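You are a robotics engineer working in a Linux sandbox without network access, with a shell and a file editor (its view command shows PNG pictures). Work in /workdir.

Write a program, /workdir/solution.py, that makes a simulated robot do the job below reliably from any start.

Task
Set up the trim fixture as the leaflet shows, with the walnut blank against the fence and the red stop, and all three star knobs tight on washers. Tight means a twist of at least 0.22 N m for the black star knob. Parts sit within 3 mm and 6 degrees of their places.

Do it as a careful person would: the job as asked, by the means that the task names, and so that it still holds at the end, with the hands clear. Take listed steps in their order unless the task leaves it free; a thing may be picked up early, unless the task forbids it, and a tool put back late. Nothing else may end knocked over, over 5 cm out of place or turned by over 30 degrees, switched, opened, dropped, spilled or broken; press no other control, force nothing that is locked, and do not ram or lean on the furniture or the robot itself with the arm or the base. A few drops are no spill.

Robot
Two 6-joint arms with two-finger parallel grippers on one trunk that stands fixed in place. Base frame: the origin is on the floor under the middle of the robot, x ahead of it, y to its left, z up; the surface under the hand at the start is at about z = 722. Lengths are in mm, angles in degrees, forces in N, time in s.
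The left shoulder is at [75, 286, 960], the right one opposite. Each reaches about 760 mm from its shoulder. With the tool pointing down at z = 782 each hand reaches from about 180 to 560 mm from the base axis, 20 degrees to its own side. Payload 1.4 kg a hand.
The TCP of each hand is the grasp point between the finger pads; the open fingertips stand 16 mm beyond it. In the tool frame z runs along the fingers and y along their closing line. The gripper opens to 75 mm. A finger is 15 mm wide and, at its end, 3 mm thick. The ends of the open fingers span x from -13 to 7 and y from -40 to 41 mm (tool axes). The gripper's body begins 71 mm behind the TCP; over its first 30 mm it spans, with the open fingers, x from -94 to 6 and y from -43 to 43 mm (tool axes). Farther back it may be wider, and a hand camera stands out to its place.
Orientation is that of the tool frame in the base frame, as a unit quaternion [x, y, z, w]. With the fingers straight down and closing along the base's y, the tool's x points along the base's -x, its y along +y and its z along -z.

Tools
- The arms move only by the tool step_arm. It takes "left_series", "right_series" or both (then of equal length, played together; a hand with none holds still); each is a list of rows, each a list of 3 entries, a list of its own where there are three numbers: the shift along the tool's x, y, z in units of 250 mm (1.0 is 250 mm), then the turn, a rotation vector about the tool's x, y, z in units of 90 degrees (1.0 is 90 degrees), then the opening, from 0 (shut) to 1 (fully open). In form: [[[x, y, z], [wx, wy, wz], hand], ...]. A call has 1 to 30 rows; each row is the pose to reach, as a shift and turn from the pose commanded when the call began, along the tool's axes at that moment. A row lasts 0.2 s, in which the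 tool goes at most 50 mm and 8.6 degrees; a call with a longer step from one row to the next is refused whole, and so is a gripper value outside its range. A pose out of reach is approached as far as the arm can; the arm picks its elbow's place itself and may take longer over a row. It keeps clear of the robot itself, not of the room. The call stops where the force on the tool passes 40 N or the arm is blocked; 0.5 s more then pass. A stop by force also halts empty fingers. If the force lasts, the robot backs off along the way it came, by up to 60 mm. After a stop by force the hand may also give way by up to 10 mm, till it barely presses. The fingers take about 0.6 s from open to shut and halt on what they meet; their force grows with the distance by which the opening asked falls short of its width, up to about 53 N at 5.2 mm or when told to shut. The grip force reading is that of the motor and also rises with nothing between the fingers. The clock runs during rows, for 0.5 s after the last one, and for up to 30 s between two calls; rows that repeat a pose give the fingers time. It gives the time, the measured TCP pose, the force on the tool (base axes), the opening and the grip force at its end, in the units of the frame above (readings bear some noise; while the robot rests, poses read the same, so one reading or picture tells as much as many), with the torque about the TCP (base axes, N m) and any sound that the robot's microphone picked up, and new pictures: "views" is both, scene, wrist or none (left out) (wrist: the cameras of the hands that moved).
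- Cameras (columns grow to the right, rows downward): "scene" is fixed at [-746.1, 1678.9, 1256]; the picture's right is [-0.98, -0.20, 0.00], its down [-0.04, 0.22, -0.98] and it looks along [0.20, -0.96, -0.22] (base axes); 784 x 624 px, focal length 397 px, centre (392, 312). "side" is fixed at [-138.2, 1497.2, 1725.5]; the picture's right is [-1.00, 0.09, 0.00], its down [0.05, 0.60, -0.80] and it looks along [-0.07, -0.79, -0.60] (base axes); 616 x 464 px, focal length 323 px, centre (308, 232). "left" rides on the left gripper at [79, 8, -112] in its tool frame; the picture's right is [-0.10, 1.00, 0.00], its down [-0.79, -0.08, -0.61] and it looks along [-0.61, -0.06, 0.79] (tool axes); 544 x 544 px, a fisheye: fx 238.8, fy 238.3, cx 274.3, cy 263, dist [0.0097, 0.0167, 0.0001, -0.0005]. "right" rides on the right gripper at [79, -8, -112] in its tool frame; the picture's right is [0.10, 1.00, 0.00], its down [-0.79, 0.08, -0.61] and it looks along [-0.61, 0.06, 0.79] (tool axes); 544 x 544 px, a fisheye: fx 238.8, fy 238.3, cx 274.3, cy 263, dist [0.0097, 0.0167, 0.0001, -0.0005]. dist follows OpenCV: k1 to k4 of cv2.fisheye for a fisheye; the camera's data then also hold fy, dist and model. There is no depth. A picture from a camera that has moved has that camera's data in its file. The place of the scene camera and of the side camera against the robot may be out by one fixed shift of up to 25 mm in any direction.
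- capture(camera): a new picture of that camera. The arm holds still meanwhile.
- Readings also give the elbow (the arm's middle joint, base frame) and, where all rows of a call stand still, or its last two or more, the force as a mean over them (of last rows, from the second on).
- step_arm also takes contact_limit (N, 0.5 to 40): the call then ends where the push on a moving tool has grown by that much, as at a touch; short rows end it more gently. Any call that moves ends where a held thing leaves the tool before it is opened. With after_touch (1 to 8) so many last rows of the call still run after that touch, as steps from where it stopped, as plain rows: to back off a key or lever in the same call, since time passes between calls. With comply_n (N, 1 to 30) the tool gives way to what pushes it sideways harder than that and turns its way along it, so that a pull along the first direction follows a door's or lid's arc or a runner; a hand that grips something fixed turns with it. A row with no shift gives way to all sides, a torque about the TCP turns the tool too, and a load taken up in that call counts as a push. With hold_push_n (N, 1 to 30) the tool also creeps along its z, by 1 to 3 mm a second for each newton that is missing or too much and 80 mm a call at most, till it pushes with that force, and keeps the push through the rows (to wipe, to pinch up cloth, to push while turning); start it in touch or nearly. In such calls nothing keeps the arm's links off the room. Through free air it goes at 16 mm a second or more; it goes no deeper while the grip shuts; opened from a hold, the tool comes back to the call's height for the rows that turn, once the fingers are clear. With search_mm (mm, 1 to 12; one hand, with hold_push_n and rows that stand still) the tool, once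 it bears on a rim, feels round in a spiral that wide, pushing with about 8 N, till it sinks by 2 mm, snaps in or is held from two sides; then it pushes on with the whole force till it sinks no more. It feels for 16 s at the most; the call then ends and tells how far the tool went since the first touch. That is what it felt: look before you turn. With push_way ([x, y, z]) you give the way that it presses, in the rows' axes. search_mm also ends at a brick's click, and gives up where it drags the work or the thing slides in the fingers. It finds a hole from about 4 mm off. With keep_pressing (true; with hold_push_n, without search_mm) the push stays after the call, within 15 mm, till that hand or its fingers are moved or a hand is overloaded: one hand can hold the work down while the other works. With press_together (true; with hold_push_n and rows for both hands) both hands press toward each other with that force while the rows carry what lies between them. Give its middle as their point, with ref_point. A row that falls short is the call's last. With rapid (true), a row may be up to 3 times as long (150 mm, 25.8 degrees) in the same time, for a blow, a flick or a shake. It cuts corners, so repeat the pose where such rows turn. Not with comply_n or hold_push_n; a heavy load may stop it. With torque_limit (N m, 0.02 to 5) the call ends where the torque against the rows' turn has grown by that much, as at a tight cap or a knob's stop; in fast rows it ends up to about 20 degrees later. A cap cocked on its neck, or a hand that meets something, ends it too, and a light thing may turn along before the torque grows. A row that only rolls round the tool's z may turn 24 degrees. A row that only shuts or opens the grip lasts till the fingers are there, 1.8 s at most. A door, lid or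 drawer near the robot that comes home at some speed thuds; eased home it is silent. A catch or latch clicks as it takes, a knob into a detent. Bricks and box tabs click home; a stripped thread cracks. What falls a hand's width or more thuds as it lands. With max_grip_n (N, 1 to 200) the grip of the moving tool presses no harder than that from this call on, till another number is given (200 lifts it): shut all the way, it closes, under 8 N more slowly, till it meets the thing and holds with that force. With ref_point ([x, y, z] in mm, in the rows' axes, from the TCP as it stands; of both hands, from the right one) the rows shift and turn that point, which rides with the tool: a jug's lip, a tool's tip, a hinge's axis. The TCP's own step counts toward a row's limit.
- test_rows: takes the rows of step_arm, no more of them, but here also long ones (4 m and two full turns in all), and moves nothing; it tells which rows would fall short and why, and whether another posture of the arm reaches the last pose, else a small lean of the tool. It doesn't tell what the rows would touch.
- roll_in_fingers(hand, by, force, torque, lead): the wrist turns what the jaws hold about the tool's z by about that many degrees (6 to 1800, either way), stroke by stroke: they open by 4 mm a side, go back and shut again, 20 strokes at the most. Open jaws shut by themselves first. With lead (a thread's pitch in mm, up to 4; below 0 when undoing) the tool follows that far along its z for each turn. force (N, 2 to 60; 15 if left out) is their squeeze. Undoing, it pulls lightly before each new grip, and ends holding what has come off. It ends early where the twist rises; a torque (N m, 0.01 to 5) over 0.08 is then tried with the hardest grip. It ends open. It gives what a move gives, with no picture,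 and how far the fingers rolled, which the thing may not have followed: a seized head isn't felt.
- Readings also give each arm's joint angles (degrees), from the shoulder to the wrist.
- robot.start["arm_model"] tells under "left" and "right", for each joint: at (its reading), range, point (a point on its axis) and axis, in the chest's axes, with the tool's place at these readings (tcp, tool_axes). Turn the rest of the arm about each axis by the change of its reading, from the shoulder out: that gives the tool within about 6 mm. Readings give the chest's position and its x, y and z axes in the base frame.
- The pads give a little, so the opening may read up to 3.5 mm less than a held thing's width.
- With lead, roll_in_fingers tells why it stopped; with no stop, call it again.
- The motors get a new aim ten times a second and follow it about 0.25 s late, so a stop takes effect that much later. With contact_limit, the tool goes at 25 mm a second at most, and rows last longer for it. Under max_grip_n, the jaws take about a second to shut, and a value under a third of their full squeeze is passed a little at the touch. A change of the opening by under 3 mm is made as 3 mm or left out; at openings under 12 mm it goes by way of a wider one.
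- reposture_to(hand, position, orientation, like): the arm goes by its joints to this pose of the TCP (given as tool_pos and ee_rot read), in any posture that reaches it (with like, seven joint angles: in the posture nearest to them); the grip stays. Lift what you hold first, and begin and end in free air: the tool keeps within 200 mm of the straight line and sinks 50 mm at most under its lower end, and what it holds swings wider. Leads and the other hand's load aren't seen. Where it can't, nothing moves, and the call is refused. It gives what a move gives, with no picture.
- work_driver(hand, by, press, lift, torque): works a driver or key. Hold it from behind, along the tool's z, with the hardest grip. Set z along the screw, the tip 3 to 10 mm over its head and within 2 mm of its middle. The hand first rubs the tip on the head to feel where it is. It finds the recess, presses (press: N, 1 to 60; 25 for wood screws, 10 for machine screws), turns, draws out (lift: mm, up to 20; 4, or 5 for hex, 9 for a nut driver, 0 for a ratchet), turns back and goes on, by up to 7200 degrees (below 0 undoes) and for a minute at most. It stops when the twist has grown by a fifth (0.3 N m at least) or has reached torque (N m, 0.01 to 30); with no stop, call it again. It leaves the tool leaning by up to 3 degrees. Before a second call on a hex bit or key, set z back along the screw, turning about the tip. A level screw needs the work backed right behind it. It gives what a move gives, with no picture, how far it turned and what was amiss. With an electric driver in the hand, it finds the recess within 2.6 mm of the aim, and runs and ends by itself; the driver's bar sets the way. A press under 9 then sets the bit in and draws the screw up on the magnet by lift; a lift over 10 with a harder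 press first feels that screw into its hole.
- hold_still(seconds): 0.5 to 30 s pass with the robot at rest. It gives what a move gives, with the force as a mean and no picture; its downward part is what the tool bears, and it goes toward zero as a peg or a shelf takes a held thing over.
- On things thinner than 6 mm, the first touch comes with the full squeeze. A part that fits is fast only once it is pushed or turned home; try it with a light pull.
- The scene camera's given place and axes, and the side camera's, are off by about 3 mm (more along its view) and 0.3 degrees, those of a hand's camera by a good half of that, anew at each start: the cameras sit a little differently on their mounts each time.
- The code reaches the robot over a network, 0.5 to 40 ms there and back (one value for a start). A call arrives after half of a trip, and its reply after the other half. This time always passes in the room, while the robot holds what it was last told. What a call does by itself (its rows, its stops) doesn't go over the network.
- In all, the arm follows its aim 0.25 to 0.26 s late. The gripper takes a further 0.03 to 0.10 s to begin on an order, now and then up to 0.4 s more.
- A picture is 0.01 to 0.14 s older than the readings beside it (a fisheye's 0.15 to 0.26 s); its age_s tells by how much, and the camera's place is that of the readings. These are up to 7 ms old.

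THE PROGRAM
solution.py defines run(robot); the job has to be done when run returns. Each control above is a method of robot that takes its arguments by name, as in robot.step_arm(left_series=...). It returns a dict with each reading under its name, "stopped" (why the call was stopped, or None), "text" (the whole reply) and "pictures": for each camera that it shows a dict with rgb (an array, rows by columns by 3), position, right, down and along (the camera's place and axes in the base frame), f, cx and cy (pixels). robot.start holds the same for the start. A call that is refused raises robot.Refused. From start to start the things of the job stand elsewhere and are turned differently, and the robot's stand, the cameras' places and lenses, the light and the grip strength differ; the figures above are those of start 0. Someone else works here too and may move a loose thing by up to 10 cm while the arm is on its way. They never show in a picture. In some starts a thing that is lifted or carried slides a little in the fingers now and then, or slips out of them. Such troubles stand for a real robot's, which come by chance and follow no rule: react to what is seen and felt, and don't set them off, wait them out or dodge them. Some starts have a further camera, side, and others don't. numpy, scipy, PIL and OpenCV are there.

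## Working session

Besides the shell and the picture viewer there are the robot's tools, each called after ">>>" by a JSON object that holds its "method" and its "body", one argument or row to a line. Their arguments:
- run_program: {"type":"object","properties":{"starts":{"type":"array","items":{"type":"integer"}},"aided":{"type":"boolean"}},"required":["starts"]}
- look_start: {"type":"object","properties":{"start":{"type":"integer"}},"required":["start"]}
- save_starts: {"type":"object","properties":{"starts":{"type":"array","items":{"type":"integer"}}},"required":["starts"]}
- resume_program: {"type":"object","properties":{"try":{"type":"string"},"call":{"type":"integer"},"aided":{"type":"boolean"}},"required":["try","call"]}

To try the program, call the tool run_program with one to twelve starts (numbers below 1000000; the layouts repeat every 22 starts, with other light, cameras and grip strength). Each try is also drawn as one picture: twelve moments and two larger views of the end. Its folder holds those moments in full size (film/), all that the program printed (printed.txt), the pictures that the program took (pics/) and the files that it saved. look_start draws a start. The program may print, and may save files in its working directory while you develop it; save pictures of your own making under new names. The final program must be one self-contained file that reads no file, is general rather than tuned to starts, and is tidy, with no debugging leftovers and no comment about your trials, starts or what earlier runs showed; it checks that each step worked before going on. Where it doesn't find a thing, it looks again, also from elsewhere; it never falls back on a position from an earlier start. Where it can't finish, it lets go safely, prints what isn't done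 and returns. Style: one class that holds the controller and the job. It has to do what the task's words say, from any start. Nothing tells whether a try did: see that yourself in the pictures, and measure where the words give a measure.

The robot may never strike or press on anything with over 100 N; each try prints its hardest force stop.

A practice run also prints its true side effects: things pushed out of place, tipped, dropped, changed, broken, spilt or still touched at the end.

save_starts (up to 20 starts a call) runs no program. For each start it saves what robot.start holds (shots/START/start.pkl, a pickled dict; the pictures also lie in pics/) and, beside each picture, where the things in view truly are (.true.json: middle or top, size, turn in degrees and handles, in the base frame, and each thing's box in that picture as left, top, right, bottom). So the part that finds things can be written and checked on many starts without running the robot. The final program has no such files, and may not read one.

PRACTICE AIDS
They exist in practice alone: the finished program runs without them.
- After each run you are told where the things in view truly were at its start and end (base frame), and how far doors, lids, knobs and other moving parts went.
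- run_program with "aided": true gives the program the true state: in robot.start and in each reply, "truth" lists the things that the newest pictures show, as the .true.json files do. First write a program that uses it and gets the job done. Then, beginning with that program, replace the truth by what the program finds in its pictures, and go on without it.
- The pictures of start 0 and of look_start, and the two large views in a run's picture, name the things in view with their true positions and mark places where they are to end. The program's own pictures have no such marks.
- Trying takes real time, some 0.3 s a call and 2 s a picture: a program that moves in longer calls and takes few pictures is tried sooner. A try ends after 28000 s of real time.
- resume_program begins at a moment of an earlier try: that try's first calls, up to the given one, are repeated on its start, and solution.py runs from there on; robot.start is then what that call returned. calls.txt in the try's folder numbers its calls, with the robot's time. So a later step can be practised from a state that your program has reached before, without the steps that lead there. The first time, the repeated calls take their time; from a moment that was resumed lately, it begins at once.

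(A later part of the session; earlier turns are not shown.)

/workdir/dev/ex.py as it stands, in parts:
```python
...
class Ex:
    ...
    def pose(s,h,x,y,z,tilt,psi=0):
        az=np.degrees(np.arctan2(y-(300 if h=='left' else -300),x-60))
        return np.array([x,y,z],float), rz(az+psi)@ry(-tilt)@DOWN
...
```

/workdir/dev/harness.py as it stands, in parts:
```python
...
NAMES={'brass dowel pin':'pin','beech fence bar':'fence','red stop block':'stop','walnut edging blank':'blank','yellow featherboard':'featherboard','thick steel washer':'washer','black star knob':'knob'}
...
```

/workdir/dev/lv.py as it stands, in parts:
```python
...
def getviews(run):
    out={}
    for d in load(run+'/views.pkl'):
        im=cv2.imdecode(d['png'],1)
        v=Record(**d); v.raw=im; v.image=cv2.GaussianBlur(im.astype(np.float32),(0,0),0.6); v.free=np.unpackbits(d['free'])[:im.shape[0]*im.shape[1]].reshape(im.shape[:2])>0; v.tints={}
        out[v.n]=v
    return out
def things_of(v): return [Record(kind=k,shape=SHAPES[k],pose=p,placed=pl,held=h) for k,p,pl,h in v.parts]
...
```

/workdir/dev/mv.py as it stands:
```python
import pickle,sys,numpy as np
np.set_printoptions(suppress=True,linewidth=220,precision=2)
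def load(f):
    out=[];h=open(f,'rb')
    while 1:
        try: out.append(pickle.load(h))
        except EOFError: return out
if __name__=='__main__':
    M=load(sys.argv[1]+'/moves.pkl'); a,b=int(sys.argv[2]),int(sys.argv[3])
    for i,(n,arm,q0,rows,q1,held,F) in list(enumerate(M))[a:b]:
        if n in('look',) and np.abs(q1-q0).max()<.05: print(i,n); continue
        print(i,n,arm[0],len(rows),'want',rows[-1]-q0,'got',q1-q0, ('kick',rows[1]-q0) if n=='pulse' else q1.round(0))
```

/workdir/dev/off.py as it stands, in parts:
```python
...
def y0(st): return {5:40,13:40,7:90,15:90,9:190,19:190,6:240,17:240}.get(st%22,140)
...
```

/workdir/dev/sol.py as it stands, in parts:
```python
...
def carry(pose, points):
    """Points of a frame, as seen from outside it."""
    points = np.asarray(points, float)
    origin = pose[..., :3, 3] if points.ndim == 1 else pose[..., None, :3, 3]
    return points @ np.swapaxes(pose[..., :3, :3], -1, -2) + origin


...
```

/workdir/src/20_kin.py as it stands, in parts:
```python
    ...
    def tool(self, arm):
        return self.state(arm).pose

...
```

>>> {"method": "run_program", "body": {
  "starts": [3,5,6,13,16],
  "aided": true
}}

```text
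start 3: the program ran to its end; ended at 379 s after 242 calls; force stops 0; side effects: tj fence is still touched; picture: runs/014_start3/film.png
truly, at the start (base frame, mm): brass dowel pin middle [460.0, -183.0, 759.0], turned -90.0 degrees; brass dowel pin middle [460.0, -227.0, 759.0], turned -90.0 degrees; beech fence bar middle [545.0, 345.0, 749.0], turned 0.0 degrees; red stop block middle [658.0, 142.0, 742.0], turned 87.0 degrees; walnut edging blank middle [590.0, 398.0, 744.0], turned -3.0 degrees; yellow featherboard middle [626.0, 514.0, 742.0], turned -107.0 degrees; thick steel washer middle [460.0, -122.0, 743.0], turned -90.0 degrees; thick steel washer middle [515.0, -122.0, 743.0], turned -90.0 degrees; thick steel washer middle [570.0, -122.0, 743.0], turned -90.0 degrees; black star knob middle [370.0, -90.0, 737.0], turned 34.0 degrees; black star knob middle [579.0, -271.0, 735.0], turned 163.0 degrees; black star knob middle [605.0, -195.0, 746.0], turned 0.0 degrees; studded fixture plate middle [510.0, 140.0, 759.0], turned -90.0 degrees; fixture parts board middle [545.0, 140.0, 735.0], turned -90.0 degrees
truly, at the end (base frame, mm): brass dowel pin middle [558.0, 240.0, 764.0], turned -46.0 degrees; brass dowel pin middle [558.0, 40.0, 764.0], turned -123.0 degrees; beech fence bar middle [560.0, 143.0, 807.0], turned -90.0 degrees; red stop block middle [658.0, 142.0, 742.0], turned 87.0 degrees; walnut edging blank middle [590.0, 398.0, 744.0], turned -3.0 degrees; yellow featherboard middle [626.0, 514.0, 742.0], turned -108.0 degrees; thick steel washer middle [460.0, -122.0, 743.0], turned -90.0 degrees; thick steel washer middle [515.0, -122.0, 743.0], turned -90.0 degrees; thick steel washer middle [570.0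, -122.0, 743.0], turned -90.0 degrees; black star knob middle [370.0, -90.0, 737.0], turned 34.0 degrees; black star knob middle [579.0, -271.0, 735.0], turned 163.0 degrees; black star knob middle [605.0, -195.0, 746.0], turned 0.0 degrees; studded fixture plate middle [510.0, 140.0, 759.0], turned -90.0 degrees; fixture parts board middle [545.0, 140.0, 735.0], turned -90.0 degrees; trim fixture leaflet middle [820.0, 140.0, 855.0], turned -90.0 degrees
e "solution.py", line 1154, in bring
    c.enter(arm,raised(s,lift)); c.sink(arm,raised(s,release)); c.let_go(arm); part.pose=s
    ~~~~~~~^^^^^^^^^^^^^^^^^^^^
  File "solution.py", line 1045, in enter
    raise Mishap(f'the {part.kind} would not go on')
<run_path>.Mishap: the fence would not go on

start 5: the program ran to its end; ended at 203 s after 109 calls; force stops 0; side effects: tj fence is still touched; picture: runs/014_start5/film.png
truly, at the start (base frame, mm): brass dowel pin middle [460.0, -283.0, 759.0], turned -90.0 degrees; brass dowel pin middle [460.0, -327.0, 759.0], turned -90.0 degrees; beech fence bar middle [545.0, 245.0, 749.0], turned 0.0 degrees; red stop block middle [606.0, -156.0, 742.0], turned 84.0 degrees; walnut edging blank middle [545.0, 305.0, 744.0], turned 0.0 degrees; yellow featherboard middle [630.0, 413.0, 742.0], turned -59.0 degrees; thick steel washer middle [460.0, -222.0, 743.0], turned -90.0 degrees; thick steel washer middle [515.0, -222.0, 743.0], turned -90.0 degrees; thick steel washer middle [570.0, -222.0, 743.0], turned -90.0 degrees; black star knob middle [365.0, -151.0, 739.0], turned 80.0 degrees; black star knob middle [532.0, -315.0, 746.0], turned -86.0 degrees; black star knob middle [642.0, -278.0, 746.0], turned 6.0 degrees; studded fixture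 plate middle [510.0, 40.0, 759.0], turned -90.0 degrees; fixture parts board middle [545.0, 40.0, 735.0], turned -90.0 degrees
truly, at the end (base frame, mm): brass dowel pin middle [656.0, 203.0, 739.0], turned 51.0 degrees; brass dowel pin middle [558.0, -60.0, 764.0], turned -60.0 degrees; beech fence bar middle [582.0, 259.0, 749.0], turned 2.0 degrees; red stop block middle [606.0, -157.0, 742.0], turned 83.0 degrees; walnut edging blank middle [545.0, 305.0, 744.0], turned 0.0 degrees; yellow featherboard middle [630.0, 413.0, 742.0], turned -59.0 degrees; thick steel washer middle [460.0, -222.0, 743.0], turned -90.0 degrees; thick steel washer middle [515.0, -222.0, 743.0], turned -90.0 degrees; thick steel washer middle [570.0, -222.0, 743.0], turned -90.0 degrees; black star knob middle [365.0, -151.0, 739.0], turned 80.0 degrees; black star knob middle [532.0, -315.0, 746.0], turned -86.0 degrees; black star knob middle [642.0, -278.0, 746.0], turned 6.0 degrees; studded fixture plate middle [510.0, 40.0, 759.0], turned -90.0 degrees; fixture parts board middle [545.0, 40.0, 735.0], turned -90.0 degrees; trim fixture leaflet middle [820.0, 42.0, 855.0], turned -90.0 degrees
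(90*Z))); c.mark('fence')
    ~~~~~^^^^^^^^^^^^^^^^^^^^^^^^^^^^^^^^^^^^^^^^^^^^^^
  File "solution.py", line 1148, in bring
    c.pick(part,m)
    ~~~~~~^^^^^^^^
  File "solution.py", line 959, in pick
    raise Mishap(f'the jaws missed the {part.kind}')
<run_path>.Mishap: the jaws missed the fence

start 6: the program ran to its end; ended at 401 s after 252 calls; force stops 0; side effects: none; picture: runs/014_start6/film.png
truly, at the start (base frame, mm): brass dowel pin middle [460.0, -83.0, 759.0], turned -90.0 degrees; brass dowel pin middle [460.0, -127.0, 759.0], turned -90.0 degrees; beech fence bar middle [545.0, 445.0, 749.0], turned 0.0 degrees; red stop block middle [621.0, 218.0, 742.0], turned 0.0 degrees; walnut edging blank middle [545.0, 505.0, 744.0], turned 0.0 degrees; yellow featherboard middle [598.0, 618.0, 742.0], turned 75.0 degrees; thick steel washer middle [460.0, -22.0, 743.0], turned -90.0 degrees; thick steel washer middle [515.0, -22.0, 743.0], turned -90.0 degrees; thick steel washer middle [570.0, -22.0, 743.0], turned -90.0 degrees; black star knob middle [390.0, 32.0, 746.0], turned -84.0 degrees; black star knob middle [514.0, -146.0, 746.0], turned -154.0 degrees; black star knob middle [618.0, -116.0, 746.0], turned 124.0 degrees; studded fixture plate middle [510.0, 240.0, 759.0], turned -90.0 degrees; fixture parts board middle [545.0, 240.0, 735.0], turned -90.0 degrees
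truly, at the end (base frame, mm): brass dowel pin middle [559.0, 340.0, 764.0], turned -46.0 degrees; beech fence bar middle [559.0, 241.0, 766.0], turned -90.0 degrees; red stop block middle [507.0, 128.0, 759.0], turned -90.0 degrees; walnut edging blank middle [525.0, 258.0, 769.0], turned -90.0 degrees; yellow featherboard middle [598.0, 618.0, 742.0], turned 75.0 degrees; thick steel washer middle [460.0, -22.0, 743.0], turned -90.0 degrees; thick steel washer middle [515.0, -22.0, 743.0], turned -90.0 degrees; thick steel washer middle [570.0, -22.0, 743.0], turned -90.0 degrees; black star knob middle [390.0, 32.0, 746.0], turned -84.0 degrees; black star knob middle [514.0, -146.0, 746.0], turned -154.0 degrees; black star knob middle [618.0, -116.0, 746.0], turned 124.0 degrees; studded fixture plate middle [510.0, 240.0, 759.0], turned -90.0 degrees; fixture parts board middle [545.0, 240.0, 735.0], turned -90.0 degrees; trim fixture leaflet middle [819.0, 254.0, 855.0], turned -90.0 degrees

start 13: the program ran to its end; ended at 615 s after 400 calls; force stops 0; side effects: none; picture: runs/014_start13/film.png
truly, at the start (base frame, mm): brass dowel pin middle [460.0, -283.0, 759.0], turned -90.0 degrees; brass dowel pin middle [460.0, -327.0, 759.0], turned -90.0 degrees; beech fence bar middle [545.0, 245.0, 749.0], turned 0.0 degrees; red stop block middle [639.0, 145.0, 742.0], turned 108.0 degrees; walnut edging blank middle [614.0, 362.0, 744.0], turned 0.0 degrees; yellow featherboard middle [480.0, 422.0, 742.0], turned -9.0 degrees; thick steel washer middle [460.0, -222.0, 743.0], turned -90.0 degrees; thick steel washer middle [515.0, -222.0, 743.0], turned -90.0 degrees; thick steel washer middle [570.0, -222.0, 743.0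], turned -90.0 degrees; black star knob middle [428.0, -157.0, 746.0], turned 176.0 degrees; black star knob middle [507.0, -300.0, 746.0], turned 21.0 degrees; black star knob middle [626.0, -339.0, 746.0], turned 112.0 degrees; studded fixture plate middle [510.0, 40.0, 759.0], turned -90.0 degrees
truly, at the end (base frame, mm): brass dowel pin middle [559.0, 140.0, 764.0], turned -50.0 degrees; beech fence bar middle [558.0, 40.0, 766.0], turned -90.0 degrees; red stop block middle [507.0, -72.0, 759.0], turned -90.0 degrees; walnut edging blank middle [526.0, 61.0, 761.0], turned -90.0 degrees; yellow featherboard middle [480.0, 422.0, 742.0], turned -9.0 degrees; thick steel washer middle [460.0, -222.0, 743.0], turned -90.0 degrees; thick steel washer middle [515.0, -222.0, 743.0], turned -90.0 degrees; thick steel washer middle [570.0, -222.0, 743.0], turned -90.0 degrees; black star knob middle [428.0, -157.0, 746.0], turned 176.0 degrees; black star knob middle [507.0, -300.0, 746.0], turned 21.0 degrees; black star knob middle [626.0, -339.0, 746.0], turned 112.0 degrees; studded fixture plate middle [510.0, 40.0, 759.0], turned -90.0 degrees; fixture parts board middle [545.0, 40.0, 735.0], turned -90.0 degrees; trim fixture leaflet middle [820.0, 40.0, 855.0], turned -90.0 degrees

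start 16: the program ran to its end; ended at 326 s after 190 calls; force stops 0; side effects: none; picture: runs/014_start16/film.png
truly, at the start (base frame, mm): brass dowel pin middle [460.0, -183.0, 759.0], turned -90.0 degrees; brass dowel pin middle [460.0, -227.0, 759.0], turned -90.0 degrees; beech fence bar middle [545.0, 345.0, 749.0], turned 0.0 degrees; red stop block middle [649.0, 162.0, 742.0], turned -143.0 degrees; walnut edging blank middle [545.0, 405.0, 744.0], turned 0.0 degrees; yellow featherboard middle [575.0, 512.0, 742.0], turned -35.0 degrees; thick steel washer middle [460.0, -122.0, 743.0], turned -90.0 degrees; thick steel washer middle [515.0, -122.0, 743.0], turned -90.0 degrees; thick steel washer middle [570.0, -122.0, 743.0], turned -90.0 degrees; black star knob middle [470.0, -65.0, 746.0], turned 0.0 degrees; black star knob middle [549.0, -244.0, 746.0], turned -63.0 degrees; black star knob middle [620.0, -170.0, 746.0], turned 36.0 degrees; studded fixture plate middle [510.0, 140.0, 759.0], turned -90.0 degrees; fixture parts board middle [545.0, 140.0, 735.0], turned -90.0 degrees
truly, at the end (base frame, mm): brass dowel pin middle [558.0, 240.0, 764.0], turned -45.0 degrees; beech fence bar middle [559.0, 140.0, 766.0], turned -90.0 degrees; red stop block middle [508.0, 27.0, 759.0], turned -90.0 degrees; walnut edging blank middle [528.0, 156.0, 769.0], turned -91.0 degrees; yellow featherboard middle [575.0, 512.0, 742.0], turned -35.0 degrees; thick steel washer middle [460.0, -122.0, 743.0], turned -90.0 degrees; thick steel washer middle [515.0, -122.0, 743.0], turned -90.0 degrees; thick steel washer middle [570.0, -122.0, 743.0], turned -90.0 degrees; black star knob middle [470.0, -65.0, 746.0], turned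 0.0 degrees; black star knob middle [549.0, -244.0, 746.0], turned -63.0 degrees; black star knob middle [620.0, -170.0, 746.0], turned 36.0 degrees; studded fixture plate middle [510.0, 140.0, 759.0], turned -90.0 degrees; fixture parts board middle [545.0, 140.0, 735.0], turned -90.0 degrees; trim fixture leaflet middle [820.0, 140.0, 855.0], turned -90.0 degrees
```

```bash
cd /workdir; for s in 5 6; do echo "--- $s"; grep -v "view\|refine\|line\|File\|  ~\|^    " runs/014_start$s/log.txt | cut -c1-130; done
```

```text
--- 5
26 == CKPT cal t=48 real=49 cpu=2
26 PLAN pin right 12.55 3 tilt 0.0 0.0
31 gripped 8.5 [-0.1 -0.2  0.8  0.2  0.1 -0.2]
38 put [-1.7  0.6  2.9 -0.1  0.2  0.1] [-0.5  0.6  0.6]
40 PLAN pin left 3.55 1 tilt 15.0 15.0
48 gripped 8.5 [-0.5  0.8  0.5 -0.1  0.3 -0. ]
62 entered [ 0.3  0.9 -4.1  0.2 -0.   0. ] [-2.6  1.   1.1]
63 sunk [ 0.3  0.6  9.2  0.1 -0.  -0. ] [-0.8 -0.4  4.2]
65 SEATED pin [-0.1  0.  -3.9 -0.  -0.1  0. ]
66 PLAN pin right 4.34 1 tilt 20.0 20.0
74 gripped 8.8 [ 0.8 -0.7  0.8 -0.  -0.1 -0. ]
94 entered [ -1.1  -0.5 -11.5  -0.5   0.2   0. ] [-1.8 -0.9  1. ]
95 sunk [-0.8 -0.8  2.1 -0.4  0.2 -0. ] [2.6 0.8 2.4]
97 SEATED pin [ 0.1  0.1  5.2 -0.  -0.  -0. ]
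98 == CKPT pins t=175 real=215 cpu=5
98 PLAN fence left 9.75 1 tilt 30.0 30.0
109 gripped 0.0 [-19.2  -2.1 -29.2  -0.6   5.2  -0.6]
109 Traceback (most recent call last):
<run_path>.Mishap: the jaws missed the fence

--- 6
26 == CKPT cal t=47 real=50 cpu=3
26 PLAN pin left 4.27 1 tilt 20.0 20.0
34 gripped 8.7 [-0.1  0.5  0.4  0.1  0.3 -0.1]
54 entered [-0.7  0.6 -6.1 -0.1  0.1  0.3] [ 1.   0.3 -0.2]
55 sunk [-1.1  0.1  1.4 -0.   0.1 -0.2] [ 1.1 -0.4  2.3]
57 SEATED pin [ 0.1  0.3  4.7 -0.   0.   0. ]
58 PLAN pin left 6.36 1 tilt 25.0 25.0
69 gripped 8.7 [ 1.3 -2.5  5.6 -0.3  0.1 -0.1]
102 entered [ 0.5 -0.1 -8.9 -0.4 -0.4  0.1] [-1.6 -0.6 -0.7]
103 sunk [ 0.3 -0.3  3.4 -0.3 -0.4  0. ] [-1.4 -0.1 -0.2]
104 sunk [ 0.3 -0.3  3.1 -0.3 -0.3  0. ] [-1.6 -0.1 -0.2]
106 SEATED pin [ 0.  -0.3  6.3  0.1  0.   0. ]
107 == CKPT pins t=174 real=215 cpu=5
107 PLAN fence left 3.59 1 tilt 10.0 10.0
113 gripped 29.7 [ 0.2 -1.4 -0.4  0.   0.2 -0.1]
143 entered [ 2.1  0.6  5.5  0.1 -0.9  0.1] [ 1.6 -0.5  1.5]
155 entered [ 0.7  0.5 -9.2  0.  -0.2  0.2] [ 4.3 -0.9 -1.3]
156 sunk [ 0.5  0.7 10.5 -0.  -0.2  0.2] [ 1.6 -0.4 -1.5]
157 sunk [ 0.2  1.3  0.1  0.  -0.2  0.2] [-0.4 -0.2 -0.6]
159 SEATED fence [ 0.4 -0.1 -0.6  0.2  0.1  0.1]
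160 == CKPT fence t=251 real=377 cpu=6
160 PLAN stop left 10.62 36 tilt 25.0 25.0
170 gripped 69.9 [-3.  -0.6 -0.  -0.   0.8  0.1]
177 put [-3.6  2.  -0.8  0.8  0.8  0.2] [ 0.  -1.1  3.5]
179 PLAN stop left 3.2 1 tilt 5.0 5.0
189 gripped 43.2 [ 2.5 -1.1  0.4 -0.1 -0.3  0. ]
225 entered [ 0.7 -0.2 -8.9 -0.1 -0.5  0. ] [-2.3  1.3 -1.3]
226 sunk [ 0.4 -0.1  9.1 -0.1 -0.4  0. ] [-2.   1.3 -0.4]
227 sunk [ 1.1  0.  -2.9 -0.  -0.5  0. ] [ 3.6 -1.1  0. ]
229 SEATED stop [ 0.6 -0.1 -1.7 -0.  -0.4  0.1]
230 == CKPT stop t=363 real=538 cpu=11
230 PLAN blank left 4.98 1 tilt 5.0 5.0
240 gripped 11.1 [-0.1  0.3 -0.4 -0.1  0.1  0.2]
250 put [ 1.3 -3.2  5.5 -1.  -0.2 -0.1] [-0.3  0.2  0.8]
252 == CKPT blank t=401 real=592 cpu=11
```

View /workdir/runs/014_start6/film.png

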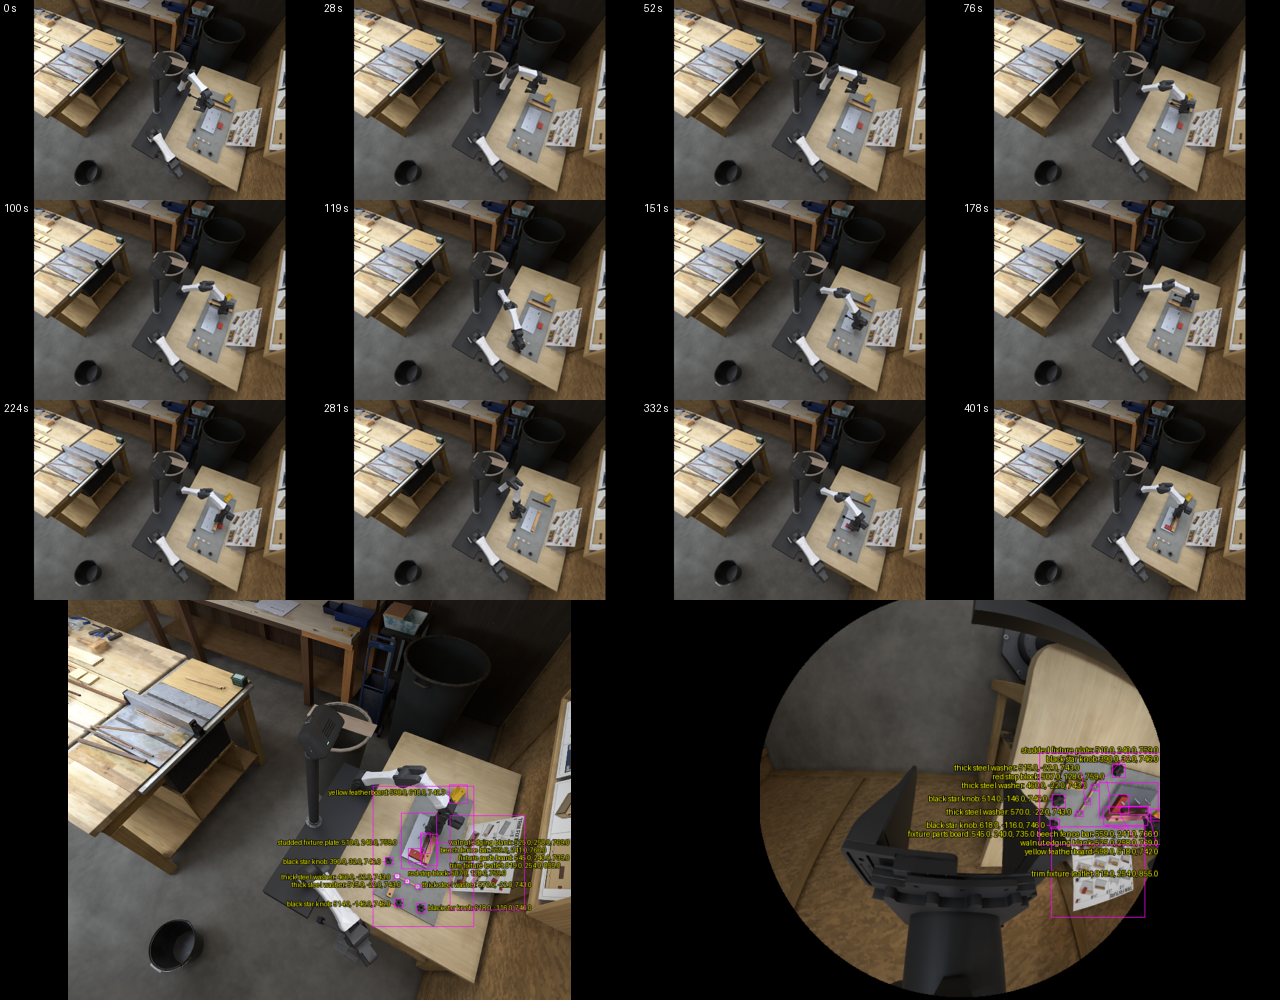

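```bash
cd /workdir/dev; export OMP_NUM_THREADS=1 OPENBLAS_NUM_THREADS=1; cat > tr.py <<'E'
from lv import *
def true_of(v,st):
    T=v.truth
    if isinstance(T,dict): T=T.get('things',T)
    return [(NAMES[t['name']],np.array(t['centre'])-(545,y0(st),722),t) for t in T if t['name'] in NAMES]
if __name__=='__main__':
    run=sys.argv[1]; st=int(run.split('start')[1].split('_')[0]); V=getviews('/workdir/runs/'+run); a,b=int(sys.argv[2]),int(sys.argv[3])
    for n,v in V.items():
        if not a<=v.call<=b: continue
        for t in things_of(v):
            if t.held:
                C=[x for x in true_of(v,st) if x[0]==t.kind]
                if not C: print(n,v.call,t.kind,'unseen'); continue
                k,p,d=min(C,key=lambda x:np.linalg.norm(x[1]-t.pose[:3,3]))
                print(n,v.call,v.arm[0],t.kind,'true',p,'tilt',d['tilt'],'yaw',d['yaw'],'est-true',t.pose[:3,3]-p,'w',v.width)
E
python3 - <<'E'
from lv import *
V=getviews('/workdir/runs/014_start5'); t=V[15].truth; print(type(t)); print(str(t)[:600])
E
python3 tr.py 014_start5 30 100
```

```text
<class 'list'>
[{'name': 'brass dowel pin', 'centre': [336.0, 2.0, 747.0], 'size': [10.0, 10.0, 50.0], 'yaw': -45.0, 'tilt': 1, 'foot_top_z': [722.0, 772.0]}, {'name': 'beech fence bar', 'centre': [545.0, 245.0, 749.0], 'size': [280.0, 30.0, 30.0], 'yaw': 0.0, 'tilt': 0, 'foot_top_z': [734.0, 764.0]}, {'name': 'red stop block', 'centre': [606.0, -156.0, 742.0], 'size': [44.0, 70.0, 16.0], 'yaw': 83.0, 'tilt': 0, 'foot_top_z': [734.0, 750.0]}, {'name': 'walnut edging blank', 'centre': [545.0, 305.0, 744.0], 'size': [220.0, 12.0, 20.0], 'yaw': 0.0, 'tilt': 0, 'foot_top_z': [734.0, 754.0]}, {'name': 'yellow fea
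12 35 r pin true [-212.  -36.   48.] tilt 0 yaw -44.0 est-true [-1.5  -1.3   1.78] w 8.5
13 38 r pin true [-210.  -38.   25.] tilt 0 yaw -45.0 est-true [-1.75 -1.33  2.51] w 8.5
16 52 l pin true [ 10. 108.  79.] tilt 1 yaw -14.0 est-true [ 4.09 -1.38 -1.46] w 8.5
17 54 l pin true [  9. 101.  63.] tilt 0 yaw -15.0 est-true [ 3.82 -1.47 -3.18] w 8.5
18 58 l pin true [ 11. 101.  63.] tilt 0 yaw -16.0 est-true [ 2.99 -1.51 -3.17] w 8.5
19 60 l pin true [ 11. 101.  63.] tilt 0 yaw -16.0 est-true [ 3.56 -1.32 -2.78] w 8.5
20 62 l pin true [ 10. 102.  54.] tilt 1 yaw -15.0 est-true [ 3.34 -1.1  -3.22] w 8.5
24 78 r pin true [ 12. -93.  78.] tilt 0 yaw -59.0 est-true [-2.25 -2.24 -1.21] w 8.8
25 80 r pin true [ 15. -97.  61.] tilt 0 yaw -60.0 est-true [-1.65 -1.15  1.05] w 8.8
26 84 r pin true [ 16. -97.  58.] tilt 0 yaw -61.0 est-true [-1.12 -1.56  1.51] w 8.8
27 88 r pin true [ 17. -98.  57.] tilt 0 yaw -64.0 est-true [-1.7  -0.77  1.19] w 8.8
28 92 r pin true [ 15. -99.  57.] tilt 0 yaw -65.0 est-true [-1.27 -0.37  1.11] w 8.8
29 94 r pin true [  13. -100.   42.] tilt 1 yaw -60.0 est-true [-1.11 -0.46  1.26] w 8.8
```

```bash
cd /workdir/dev; export OMP_NUM_THREADS=1 OPENBLAS_NUM_THREADS=1; sed -n '/^40 PLAN/,/^65 SEATED/p' ../runs/014_start5/log.txt | cut -c1-110;  python3 lv.py 014_start5 14 15 16 17 19 20 size=90 px=300
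```

```text
40 PLAN pin left 3.55 1 tilt 15.0 15.0
43   view 14 l 100/301 [-1.2  1.2  2.   0.2  0.3 -0.1]
43   refine pin 14/32 [ 2.  -0.3  0.  -0.  -0.   0. ] at [-209.6  -39.6   24.6]
48 gripped 8.5 [-0.5  0.8  0.5 -0.1  0.3 -0. ]
49   view 15 l 79/258 [-1.  -0.4  1.5  0.1  0.2  0. ]
49   refine pin 4/12 [ 0.9 -1.4  0.1 -0.1 -0.1  0. ] at [-209.6  -41.9   24.7]
52   view 16 l 185/375 [ 0.9  1.1  1.   0.  -0.3  0.3]
52   refine pin 1/12 [ 0.1  0.1  0.   0.  -0.  -0. ] at [ 14.2 106.7  77.6]
54   view 17 l 182/371 [-0.4  0.  -0.9  0.   0.2 -0. ]
54   refine pin 1/12 [ 0.1  0.2  0.   0.  -0.   0. ] at [12.9 99.7 59.9]
54 line 0 [ 2.  -0.3  0.   0.2  0.1 -0.1] 5.06
58   view 18 l 181/376 [-0.1 -0.2 -0.2 -0.   0.  -0. ]
58   refine pin 2/12 [ 0.   0.1 -0.   0.  -0.   0. ] at [14.  99.6 59.8]
58 line 1 [ 0.8 -0.1  0.   0.2  0.3  0.9] 5.02
60   view 19 l 182/376 [-0.   0.4 -0.  -0.  -0.1  0. ]
60   refine pin 2/12 [ 0.1  0.   0.  -0.  -0.   0. ] at [14.6 99.7 60.3]
60 line 2 [ 0.4 -0.3  0.   0.1  0.3  1.3] 5.45
62   view 20 l 169/359 [ 0.1 -0.  -0.1  0.   0.  -0. ]
62   refine pin 1/6 [-0.  0. -0. -0. -0. -0.] at [ 13.3 100.9  50.7]
62 entered [ 0.3  0.9 -4.1  0.2 -0.   0. ] [-2.6  1.   1.1]
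63 sunk [ 0.3  0.6  9.2  0.1 -0.  -0. ] [-0.8 -0.4  4.2]
65   view 21 l 164/353 [-0.1 -0.1  0.  -0.   0.   0.1]
65   refine pin 0/22 [-0.1  0.  -3.9 -0.  -0.1  0. ] at [ 12.9 100.   33.1]
65 SEATED pin [-0.1  0.  -3.9 -0.  -0.1  0. ]
```

View /tmp/a.png

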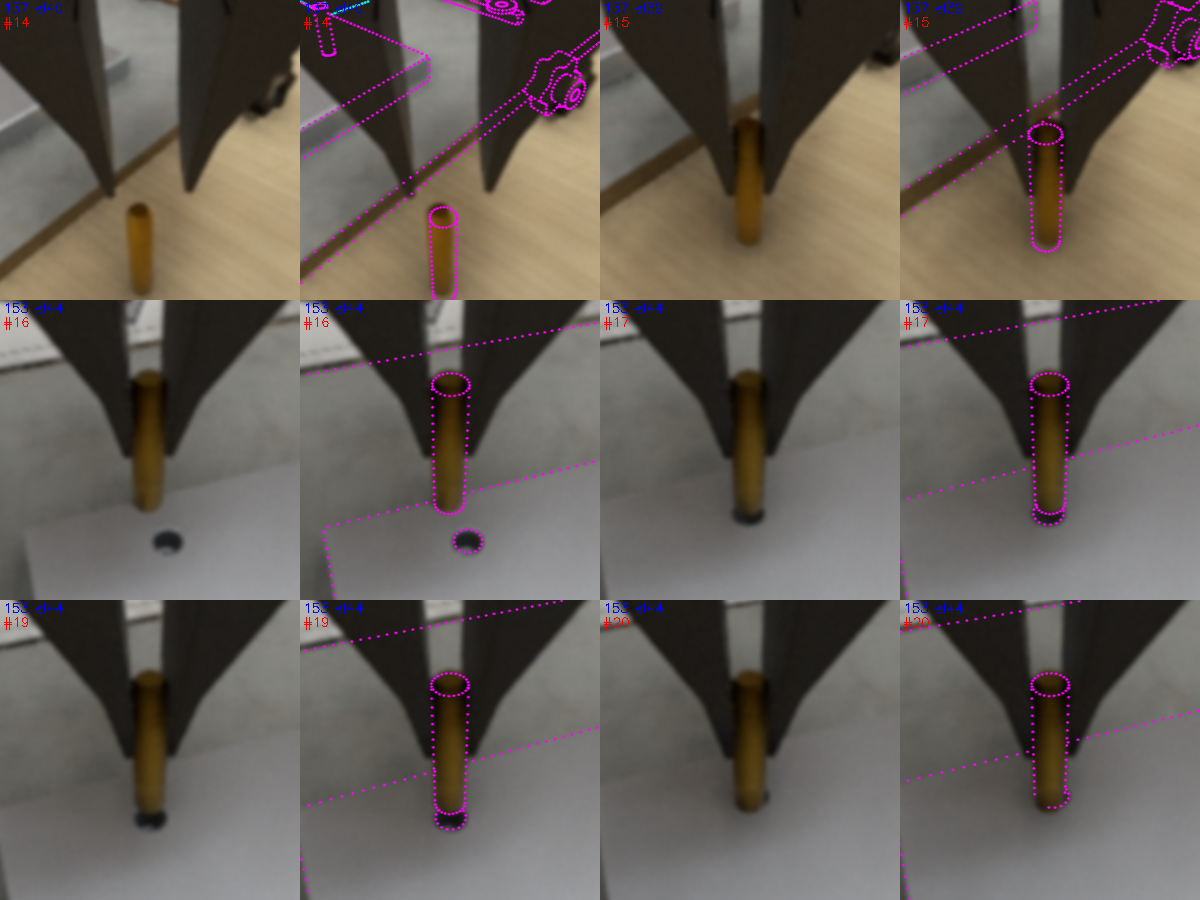

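```bash
cd /workdir/dev; export OMP_NUM_THREADS=1 OPENBLAS_NUM_THREADS=1; cat > tr2.py <<'E'
from tr import *
for run in sys.argv[1:]:
    st=int(run.split('start')[1].split('_')[0]); V=getviews('/workdir/runs/'+run); seg=[]; segs=[]
    for n,v in V.items():
        H=[t for t in things_of(v) if t.held]
        if not H:
            if seg: segs.append(seg); seg=[]
            continue
        t=H[0]; C=[x for x in true_of(v,st) if x[0]==t.kind]
        if C:
            k,p,d=min(C,key=lambda x:np.linalg.norm(x[1]-t.pose[:3,3]))
            seg.append((v.call,t.kind,v.arm[0],t.pose[:3,3]-p,carry(np.linalg.inv(v.tool),p),d['tilt'],np.degrees(np.arccos(-v.tool[2,2]))))
    if seg: segs.append(seg)
    print('---',run)
    for s in segs:
        E=np.array([x[3] for x in s]); P=np.array([x[4] for x in s])
        print(s[0][0],s[0][1],s[0][2],'n',len(s),'lean %d'%s[-1][6],'err first',E[0],'mean',E.mean(0),'last',E[-1],'inhand ptp',np.ptp(P,axis=0),'tilt',max(x[5] for x in s))
E
python3 tr2.py 014_start3 014_start6 014_start13 014_start16; sed -n '/^[0-9]* PLAN fence/,$p' ../runs/014_start3/log.txt | grep -v "view\|refine" | head -32 | cut -c1-100
```

```text
--- 014_start3
36 pin r n 7 lean 29 err first [-0.25 -0.17  1.42] mean [-0.25  0.03  1.14] last [-0.3  -0.21  1.21] inhand ptp [1.82 2.93 1.77] tilt 1
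74 pin l n 5 lean 20 err first [ 0.17  0.3  -0.73] mean [ 0.21  0.19 -1.04] last [ 0.51 -0.   -0.97] inhand ptp [0.58 0.63 0.59] tilt 1
98 pin r n 6 lean 30 err first [0.89 1.28 0.26] mean [0.52 1.25 0.34] last [-0.02  1.24  0.85] inhand ptp [1.19 0.95 0.93] tilt 1
128 fence l n 39 lean 17 err first [-0.57 -0.31  0.71] mean [-1.68 -1.55  0.71] last [-2.25 -1.87  0.41] inhand ptp [1.34 1.6  1.43] tilt 3
--- 014_start6
38 pin l n 6 lean 20 err first [-1.17  0.58  1.1 ] mean [-1.32  0.43  0.7 ] last [-0.77  0.69  0.64] inhand ptp [0.73 0.84 0.55] tilt 1
73 pin l n 10 lean 24 err first [-0.41 -0.13  0.11] mean [ 0.   -0.    1.25] last [ 0.53 -0.15  0.85] inhand ptp [1.66 1.66 2.  ] tilt 2
117 fence l n 13 lean 10 err first [ 2.99 -0.14  3.78] mean [ 0.18 -0.38  0.93] last [-0.35 -0.46  0.69] inhand ptp [1.85 3.28 3.56] tilt 1
174 stop l n 2 lean 26 err first [ 1.85 -2.1  -1.54] mean [ 2.11 -1.54 -1.17] last [ 2.38 -0.97 -0.81] inhand ptp [0.7 1.2 0.9] tilt 1
193 stop l n 10 lean 3 err first [-0.31  0.12  0.08] mean [ 0.43 -0.21 -1.06] last [ 0.59 -0.19 -1.94] inhand ptp [0.93 0.98 0.97] tilt 1
244 blank l n 2 lean 6 err first [-0.58  0.28  0.18] mean [-0.11  0.05 -0.73] last [ 0.37 -0.18 -1.64] inhand ptp [0.12 0.93 1.73] tilt 4
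--- 014_start13
38 pin r n 7 lean 19 err first [-0.83 -1.27  0.99] mean [-0.66 -1.04  0.76] last [-0.62 -0.29  0.64] inhand ptp [0.59 0.57 0.64] tilt 1
71 pin l n 8 lean 29 err first [-0.58 -0.3   0.13] mean [-0.24  0.23  0.35] last [-0.08  0.1   0.74] inhand ptp [0.77 0.89 0.66] tilt 1
110 pin r n 5 lean 19 err first [-0.06 -0.54  2.48] mean [-0.87 -1.05  1.58] last [-1.25 -0.44  1.47] inhand ptp [1.91 0.87 1.03] tilt 1
139 fence l n 25 lean 24 err first [0.41 0.29 0.53] mean [ 0.32 -0.24  1.33] last [ 0.35 -0.34  2.  ] inhand ptp [1.36 1.05 1.87] tilt 2
244 stop l n 2 lean 30 err first [ 0.09 -1.48  0.08] mean [ 0.08 -1.84 -0.04] last [ 0.07 -2.21 -0.16] inhand ptp [0.04 0.21 0.55] tilt 2
264 stop r n 33 lean 3 err first [ 1.57 -0.12 -1.23] mean [ 0.79 -0.28 -2.58] last [ 1.2   0.17 -2.05] inhand ptp [4.06 2.36 5.62] tilt 3
395 blank l n 2 lean 10 err first [ 0.28 -0.05 -0.19] mean [-0.06 -0.32 -0.13] last [-0.41 -0.6  -0.07] inhand ptp [0.28 0.58 0.08] tilt 1
--- 014_start16
40 pin l n 4 lean 34 err first [0.27 0.75 0.28] mean [0.12 0.6  1.06] last [-0.08  0.36  1.41] inhand ptp [0.5  0.75 0.85] tilt 1
63 pin r n 7 lean 40 err first [0.15 0.77 0.64] mean [0.22 1.01 0.53] last [-0.04  1.38  0.48] inhand ptp [0.67 0.84 0.92] tilt 1
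98 fence l n 11 lean 9 err first [ 0.19 -0.9   0.37] mean [-0.21 -0.53  0.37] last [-0.42 -0.17  0.55] inhand ptp [1.3  0.93 0.72] tilt 1
147 stop l n 6 lean 30 err first [1.43 0.57 0.26] mean [ 1.41  0.05 -0.01] last [ 0.89  0.16 -0.12] inhand ptp [1.05 0.92 0.69] tilt 1
180 blank l n 2 lean 6 err first [-0.56 -0.11 -0.18] mean [-0.69  0.04 -0.08] last [-0.82  0.19  0.03] inhand ptp [0.29 0.27 0.36] tilt 3
118 PLAN fence left 4.15 1 tilt 15.0 15.0
124 gripped 29.6 [ 0.7  0.5 -1.2 -0.1  0.1 -0. ]
130 line 0 [ 2.1 -0.4  0.  -0.3 -0.1  0.3] 5.01
134 line 1 [ 0.8  0.1  0.  -0.2  0.3  0. ] 5.22
138 line 2 [ 0.5 -0.4  0.  -0.1  0.4 -0. ] 5.26
141 line 3 [-0.  -0.2  0.  -0.1  0.5 -0. ] 5.34
143 entered [ 1.4  0.3  5.   0.3 -0.8  0. ] [ 1.9 -1.4  1.7]
145 line 0 [ 1.8 -1.3 -3.2 -0.5  0.  -0. ] 7.23
147 line 1 [ 0.5 -0.1  0.  -0.2  0.3 -0. ] 4.98
149 line 2 [ 0.5 -0.   0.  -0.2  0.4 -0.1] 5.02
151 entered [ 0.8  0.5  1.6  1.9 -0.5  0. ] [ 2.1 -1.   1.8]
153 line 0 [ 2.1 -2.5  0.  -2.3  0.1 -0.1] 3.04
157 line 1 [ 1.9 -0.7  5.6 -0.1 -0.1 -0.1] -1.59
161 line 2 [ 0.3 -0.4  2.9  0.   0.5 -0.1] 1.06
165 line 3 [-0.2 -0.7  0.  -0.1  0.6 -0.1] 5.19
169 line 4 [ 0.4  0.3  0.   0.   0.3 -0. ] 5.57
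171 entered [ 2.6 -1.   5.2  0.2 -1.1  0. ] [ 2.8 -1.3  0.7]
173 line 0 [-0.3  1.2 -6.3 -0.3  1.  -0. ] 10.31
177 line 1 [0.5 1.2 0.  0.3 0.7 0.1] 5.95
181 line 2 [-0.1  1.1 -2.1  0.1  0.7  0.2] 6.1
185 line 3 [-0.9  1.1  0.   0.2  0.5 -0.1] 5.98
189 line 4 [ 0.1  1.1 -2.  -0.   0.3  0.1] 6.04
193 line 5 [1.  0.8 0.  0.1 0.3 0.1] 5.95
197 line 6 [0.1 1.2 0.  0.1 0.5 0. ] 5.65
200 line 7 [ 0.3  0.6  0.   0.1  0.3 -0. ] 5.58
202 entered [ 2.7 -0.2  5.7 -0.2 -1.1  0.1] [ 1.1 -0.5  0.3]
204 line 0 [ 0.6 -1.3  0.  -0.1  0.5 -0. ] 5.94
208 line 1 [ 1.3 -0.4  0.   0.  -0.1  0. ] 5.34
212 line 2 [-0.1 -0.4  0.  -0.   0.3  0. ] 5.41
214 entered [ 1.5 -0.3  5.4 -0.  -0.6 -0. ] [ 2.4 -1.3  1.6]
216 line 0 [ 3.1 -1.4 -5.1 -0.1  0.1  0. ] 9.07
220 line 1 [ 0.4 -0.7  0.   0.   0.6  0. ] 5.42
```

```bash
cd /workdir/dev; export OMP_NUM_THREADS=1 OPENBLAS_NUM_THREADS=1; python3 tr.py 014_start13 260 390 | cut -c1-100 | awk 'NR%2==1';  awk '$1>=258 && $1<=385' ../runs/014_start13/log.txt | grep -v "view\|refine" | cut -c1-70 | head -42; python3 lv.py 014_start13 84 92 100 108 size=130 px=300
```

```text
73 264 r stop true [ -41. -117.   92.] tilt 1 yaw -90.0 est-true [ 1.57 -0.12 -1.23] w 43.1
75 270 r stop true [ -37. -111.   79.] tilt 1 yaw -90.0 est-true [ 1.01 -0.16 -2.08] w 43.1
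77 278 r stop true [ -32. -108.   85.] tilt 1 yaw -90.0 est-true [ 0.01 -1.07 -2.4 ] w 43.1
79 286 r stop true [ -39. -111.   78.] tilt 1 yaw -90.0 est-true [ 1.85 -0.15 -2.38] w 43.1
81 292 r stop true [ -39. -112.   73.] tilt 1 yaw -90.0 est-true [ 0.42 -0.27 -3.36] w 43.1
83 299 r stop true [ -41. -112.   70.] tilt 2 yaw -90.0 est-true [ 1.03 -0.57 -1.92] w 43.1
85 304 r stop true [ -39. -111.   75.] tilt 1 yaw -90.0 est-true [ 1.46 -0.17 -1.8 ] w 43.1
87 308 r stop true [ -41. -112.   77.] tilt 2 yaw -90.0 est-true [ 1.16 -0.17 -2.08] w 43.1
89 316 r stop true [ -39. -113.   81.] tilt 2 yaw -90.0 est-true [ 1.29 -0.15 -4.36] w 43.1
91 324 r stop true [ -38. -111.   78.] tilt 2 yaw -90.0 est-true [ 0.98 -0.24 -2.95] w 43.1
93 332 r stop true [ -39. -113.   75.] tilt 2 yaw -90.0 est-true [ 1.2  -0.56 -2.92] w 43.1
95 340 r stop true [ -33. -109.   86.] tilt 1 yaw -90.0 est-true [ 0.9  -0.77 -4.6 ] w 43.1
97 347 r stop true [ -41. -113.   78.] tilt 2 yaw -90.0 est-true [ 0.83 -0.23 -3.6 ] w 43.1
99 355 r stop true [ -38. -110.   78.] tilt 1 yaw -90.0 est-true [ 1.4  -0.25 -1.72] w 43.1
101 363 r stop true [ -31. -107.   90.] tilt 0 yaw -90.0 est-true [-1.71 -0.57 -3.66] w 43.1
103 371 r stop true [ -39. -111.   71.] tilt 3 yaw -90.0 est-true [-1.09  0.08 -0.42] w 43.1
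105 377 r stop true [ -38. -113.   51.] tilt 2 yaw -90.0 est-true [ 1.2   0.17 -2.05] w 43.1
260 gripped 43.1 [ 0.6  0.7  0.3  0.2  0.  -0.1]
266 line 0 [ 1.1  0.9  0.  -0.3  0.3  0. ] 4.73
270 line 1 [-1.1 -0.3 -2.9 -0.5  0.5  0. ] 6.87
274 line 2 [ 0.8  1.6  0.  -0.1  0.2  0.1] 5.12
278 line 3 [-5.3 -2.4 -8.6 -0.6  1.3 -0.1] 12.55
282 line 4 [-0.7 -1.  -4.9 -0.3  0.2 -0.1] 8.88
286 line 5 [ 0.7  0.   0.  -0.2 -0.  -0. ] 5.6
288 line 6 [ 1.4  0.6  0.   0.1 -0.2 -0.1] 2.38
292 line 7 [ 1.7  1.   4.3  0.1 -0.1 -0.1] -0.3
296 line 8 [ 1.2  0.8  0.  -0.   0.7 -0.1] 4.21
299 entered [-1.8 -0.6 -2.1 -0.1  0.3  0.1] [-1.4 -0.9  0. ]
301 line 0 [ 4.4  2.4  0.   0.3 -0.8 -0.1] 3.54
304 line 1 [ 0.   0.2  0.  -0.2  0.7  0. ] 3.64
306 entered [0.1 0.7 0.1 0.  0.1 0. ] [-4.  -2.4 -1.2]
308 line 0 [ 3.3  0.1  0.   0.2 -0.5 -0. ] 4.92
312 line 1 [ 0.5  0.1  0.  -0.1 -0.2 -0.1] 5.62
316 line 2 [ 0.9  1.  -2.6  0.3 -0.6  0.1] 6.6
320 line 3 [-2.4 -0.1 -5.4 -0.2 -0.4  0.3] 9.35
324 line 4 [ 0.5 -0.7  0.   0.4 -0.4 -0.4] 5.02
328 line 5 [-1.1 -0.7 -2.6 -0.1 -0.3 -0.1] 6.55
332 line 6 [ 0.4  1.1  0.   0.4 -0.6 -0. ] 2.15
336 line 7 [ 1.2  0.5  3.   0.1 -0.5 -0. ] 1.04
340 line 8 [-5.  -2.5 -7.3 -0.6  0.8 -0. ] 11.32
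345 entered [-0.8 -0.7 -2.5  0.   0.4  0.1] [2.6 1.6 0.6]
347 line 0 [ 4.1  2.8  0.   0.1 -0.7 -0.1] 4.47
351 line 1 [-1.3 -1.  -3.   0.1  0.1 -0. ] 6.97
355 line 2 [ 0.3 -0.3 -2.2  0.1  0.  -0.1] 6.24
359 line 3 [-1.1 -0.5 -2.7  0.1  0.3 -0.1] 6.75
363 line 4 [ -3.7  -3.1 -12.3  -0.7   0.3   0.2] 16.34
367 line 5 [ 0.6  0.7  0.   0.8 -0.7 -0.2] 2.31
371 line 6 [ 4.   0.5  3.5  0.6 -1.1 -0.2] 0.51
375 line 7 [0.3 0.6 0.  0.2 0.3 0. ] 5.12
377 entered [  1.3  -0.9 -21.   -0.2   0.5  -0.1] [-3.2 -2.2 -1.3]
378 sunk [ 1.   1.  -3.3  0.1  0.   0. ] [ 1.4  0.4 -0.8]
380 SEATED stop [ 0.6 -0.5 -1.6  0.  -0.4 -0.4]
381 == CKPT stop t=578 real=862 cpu=15
381 PLAN blank left 5.12 1 tilt 10.0 10.0
```

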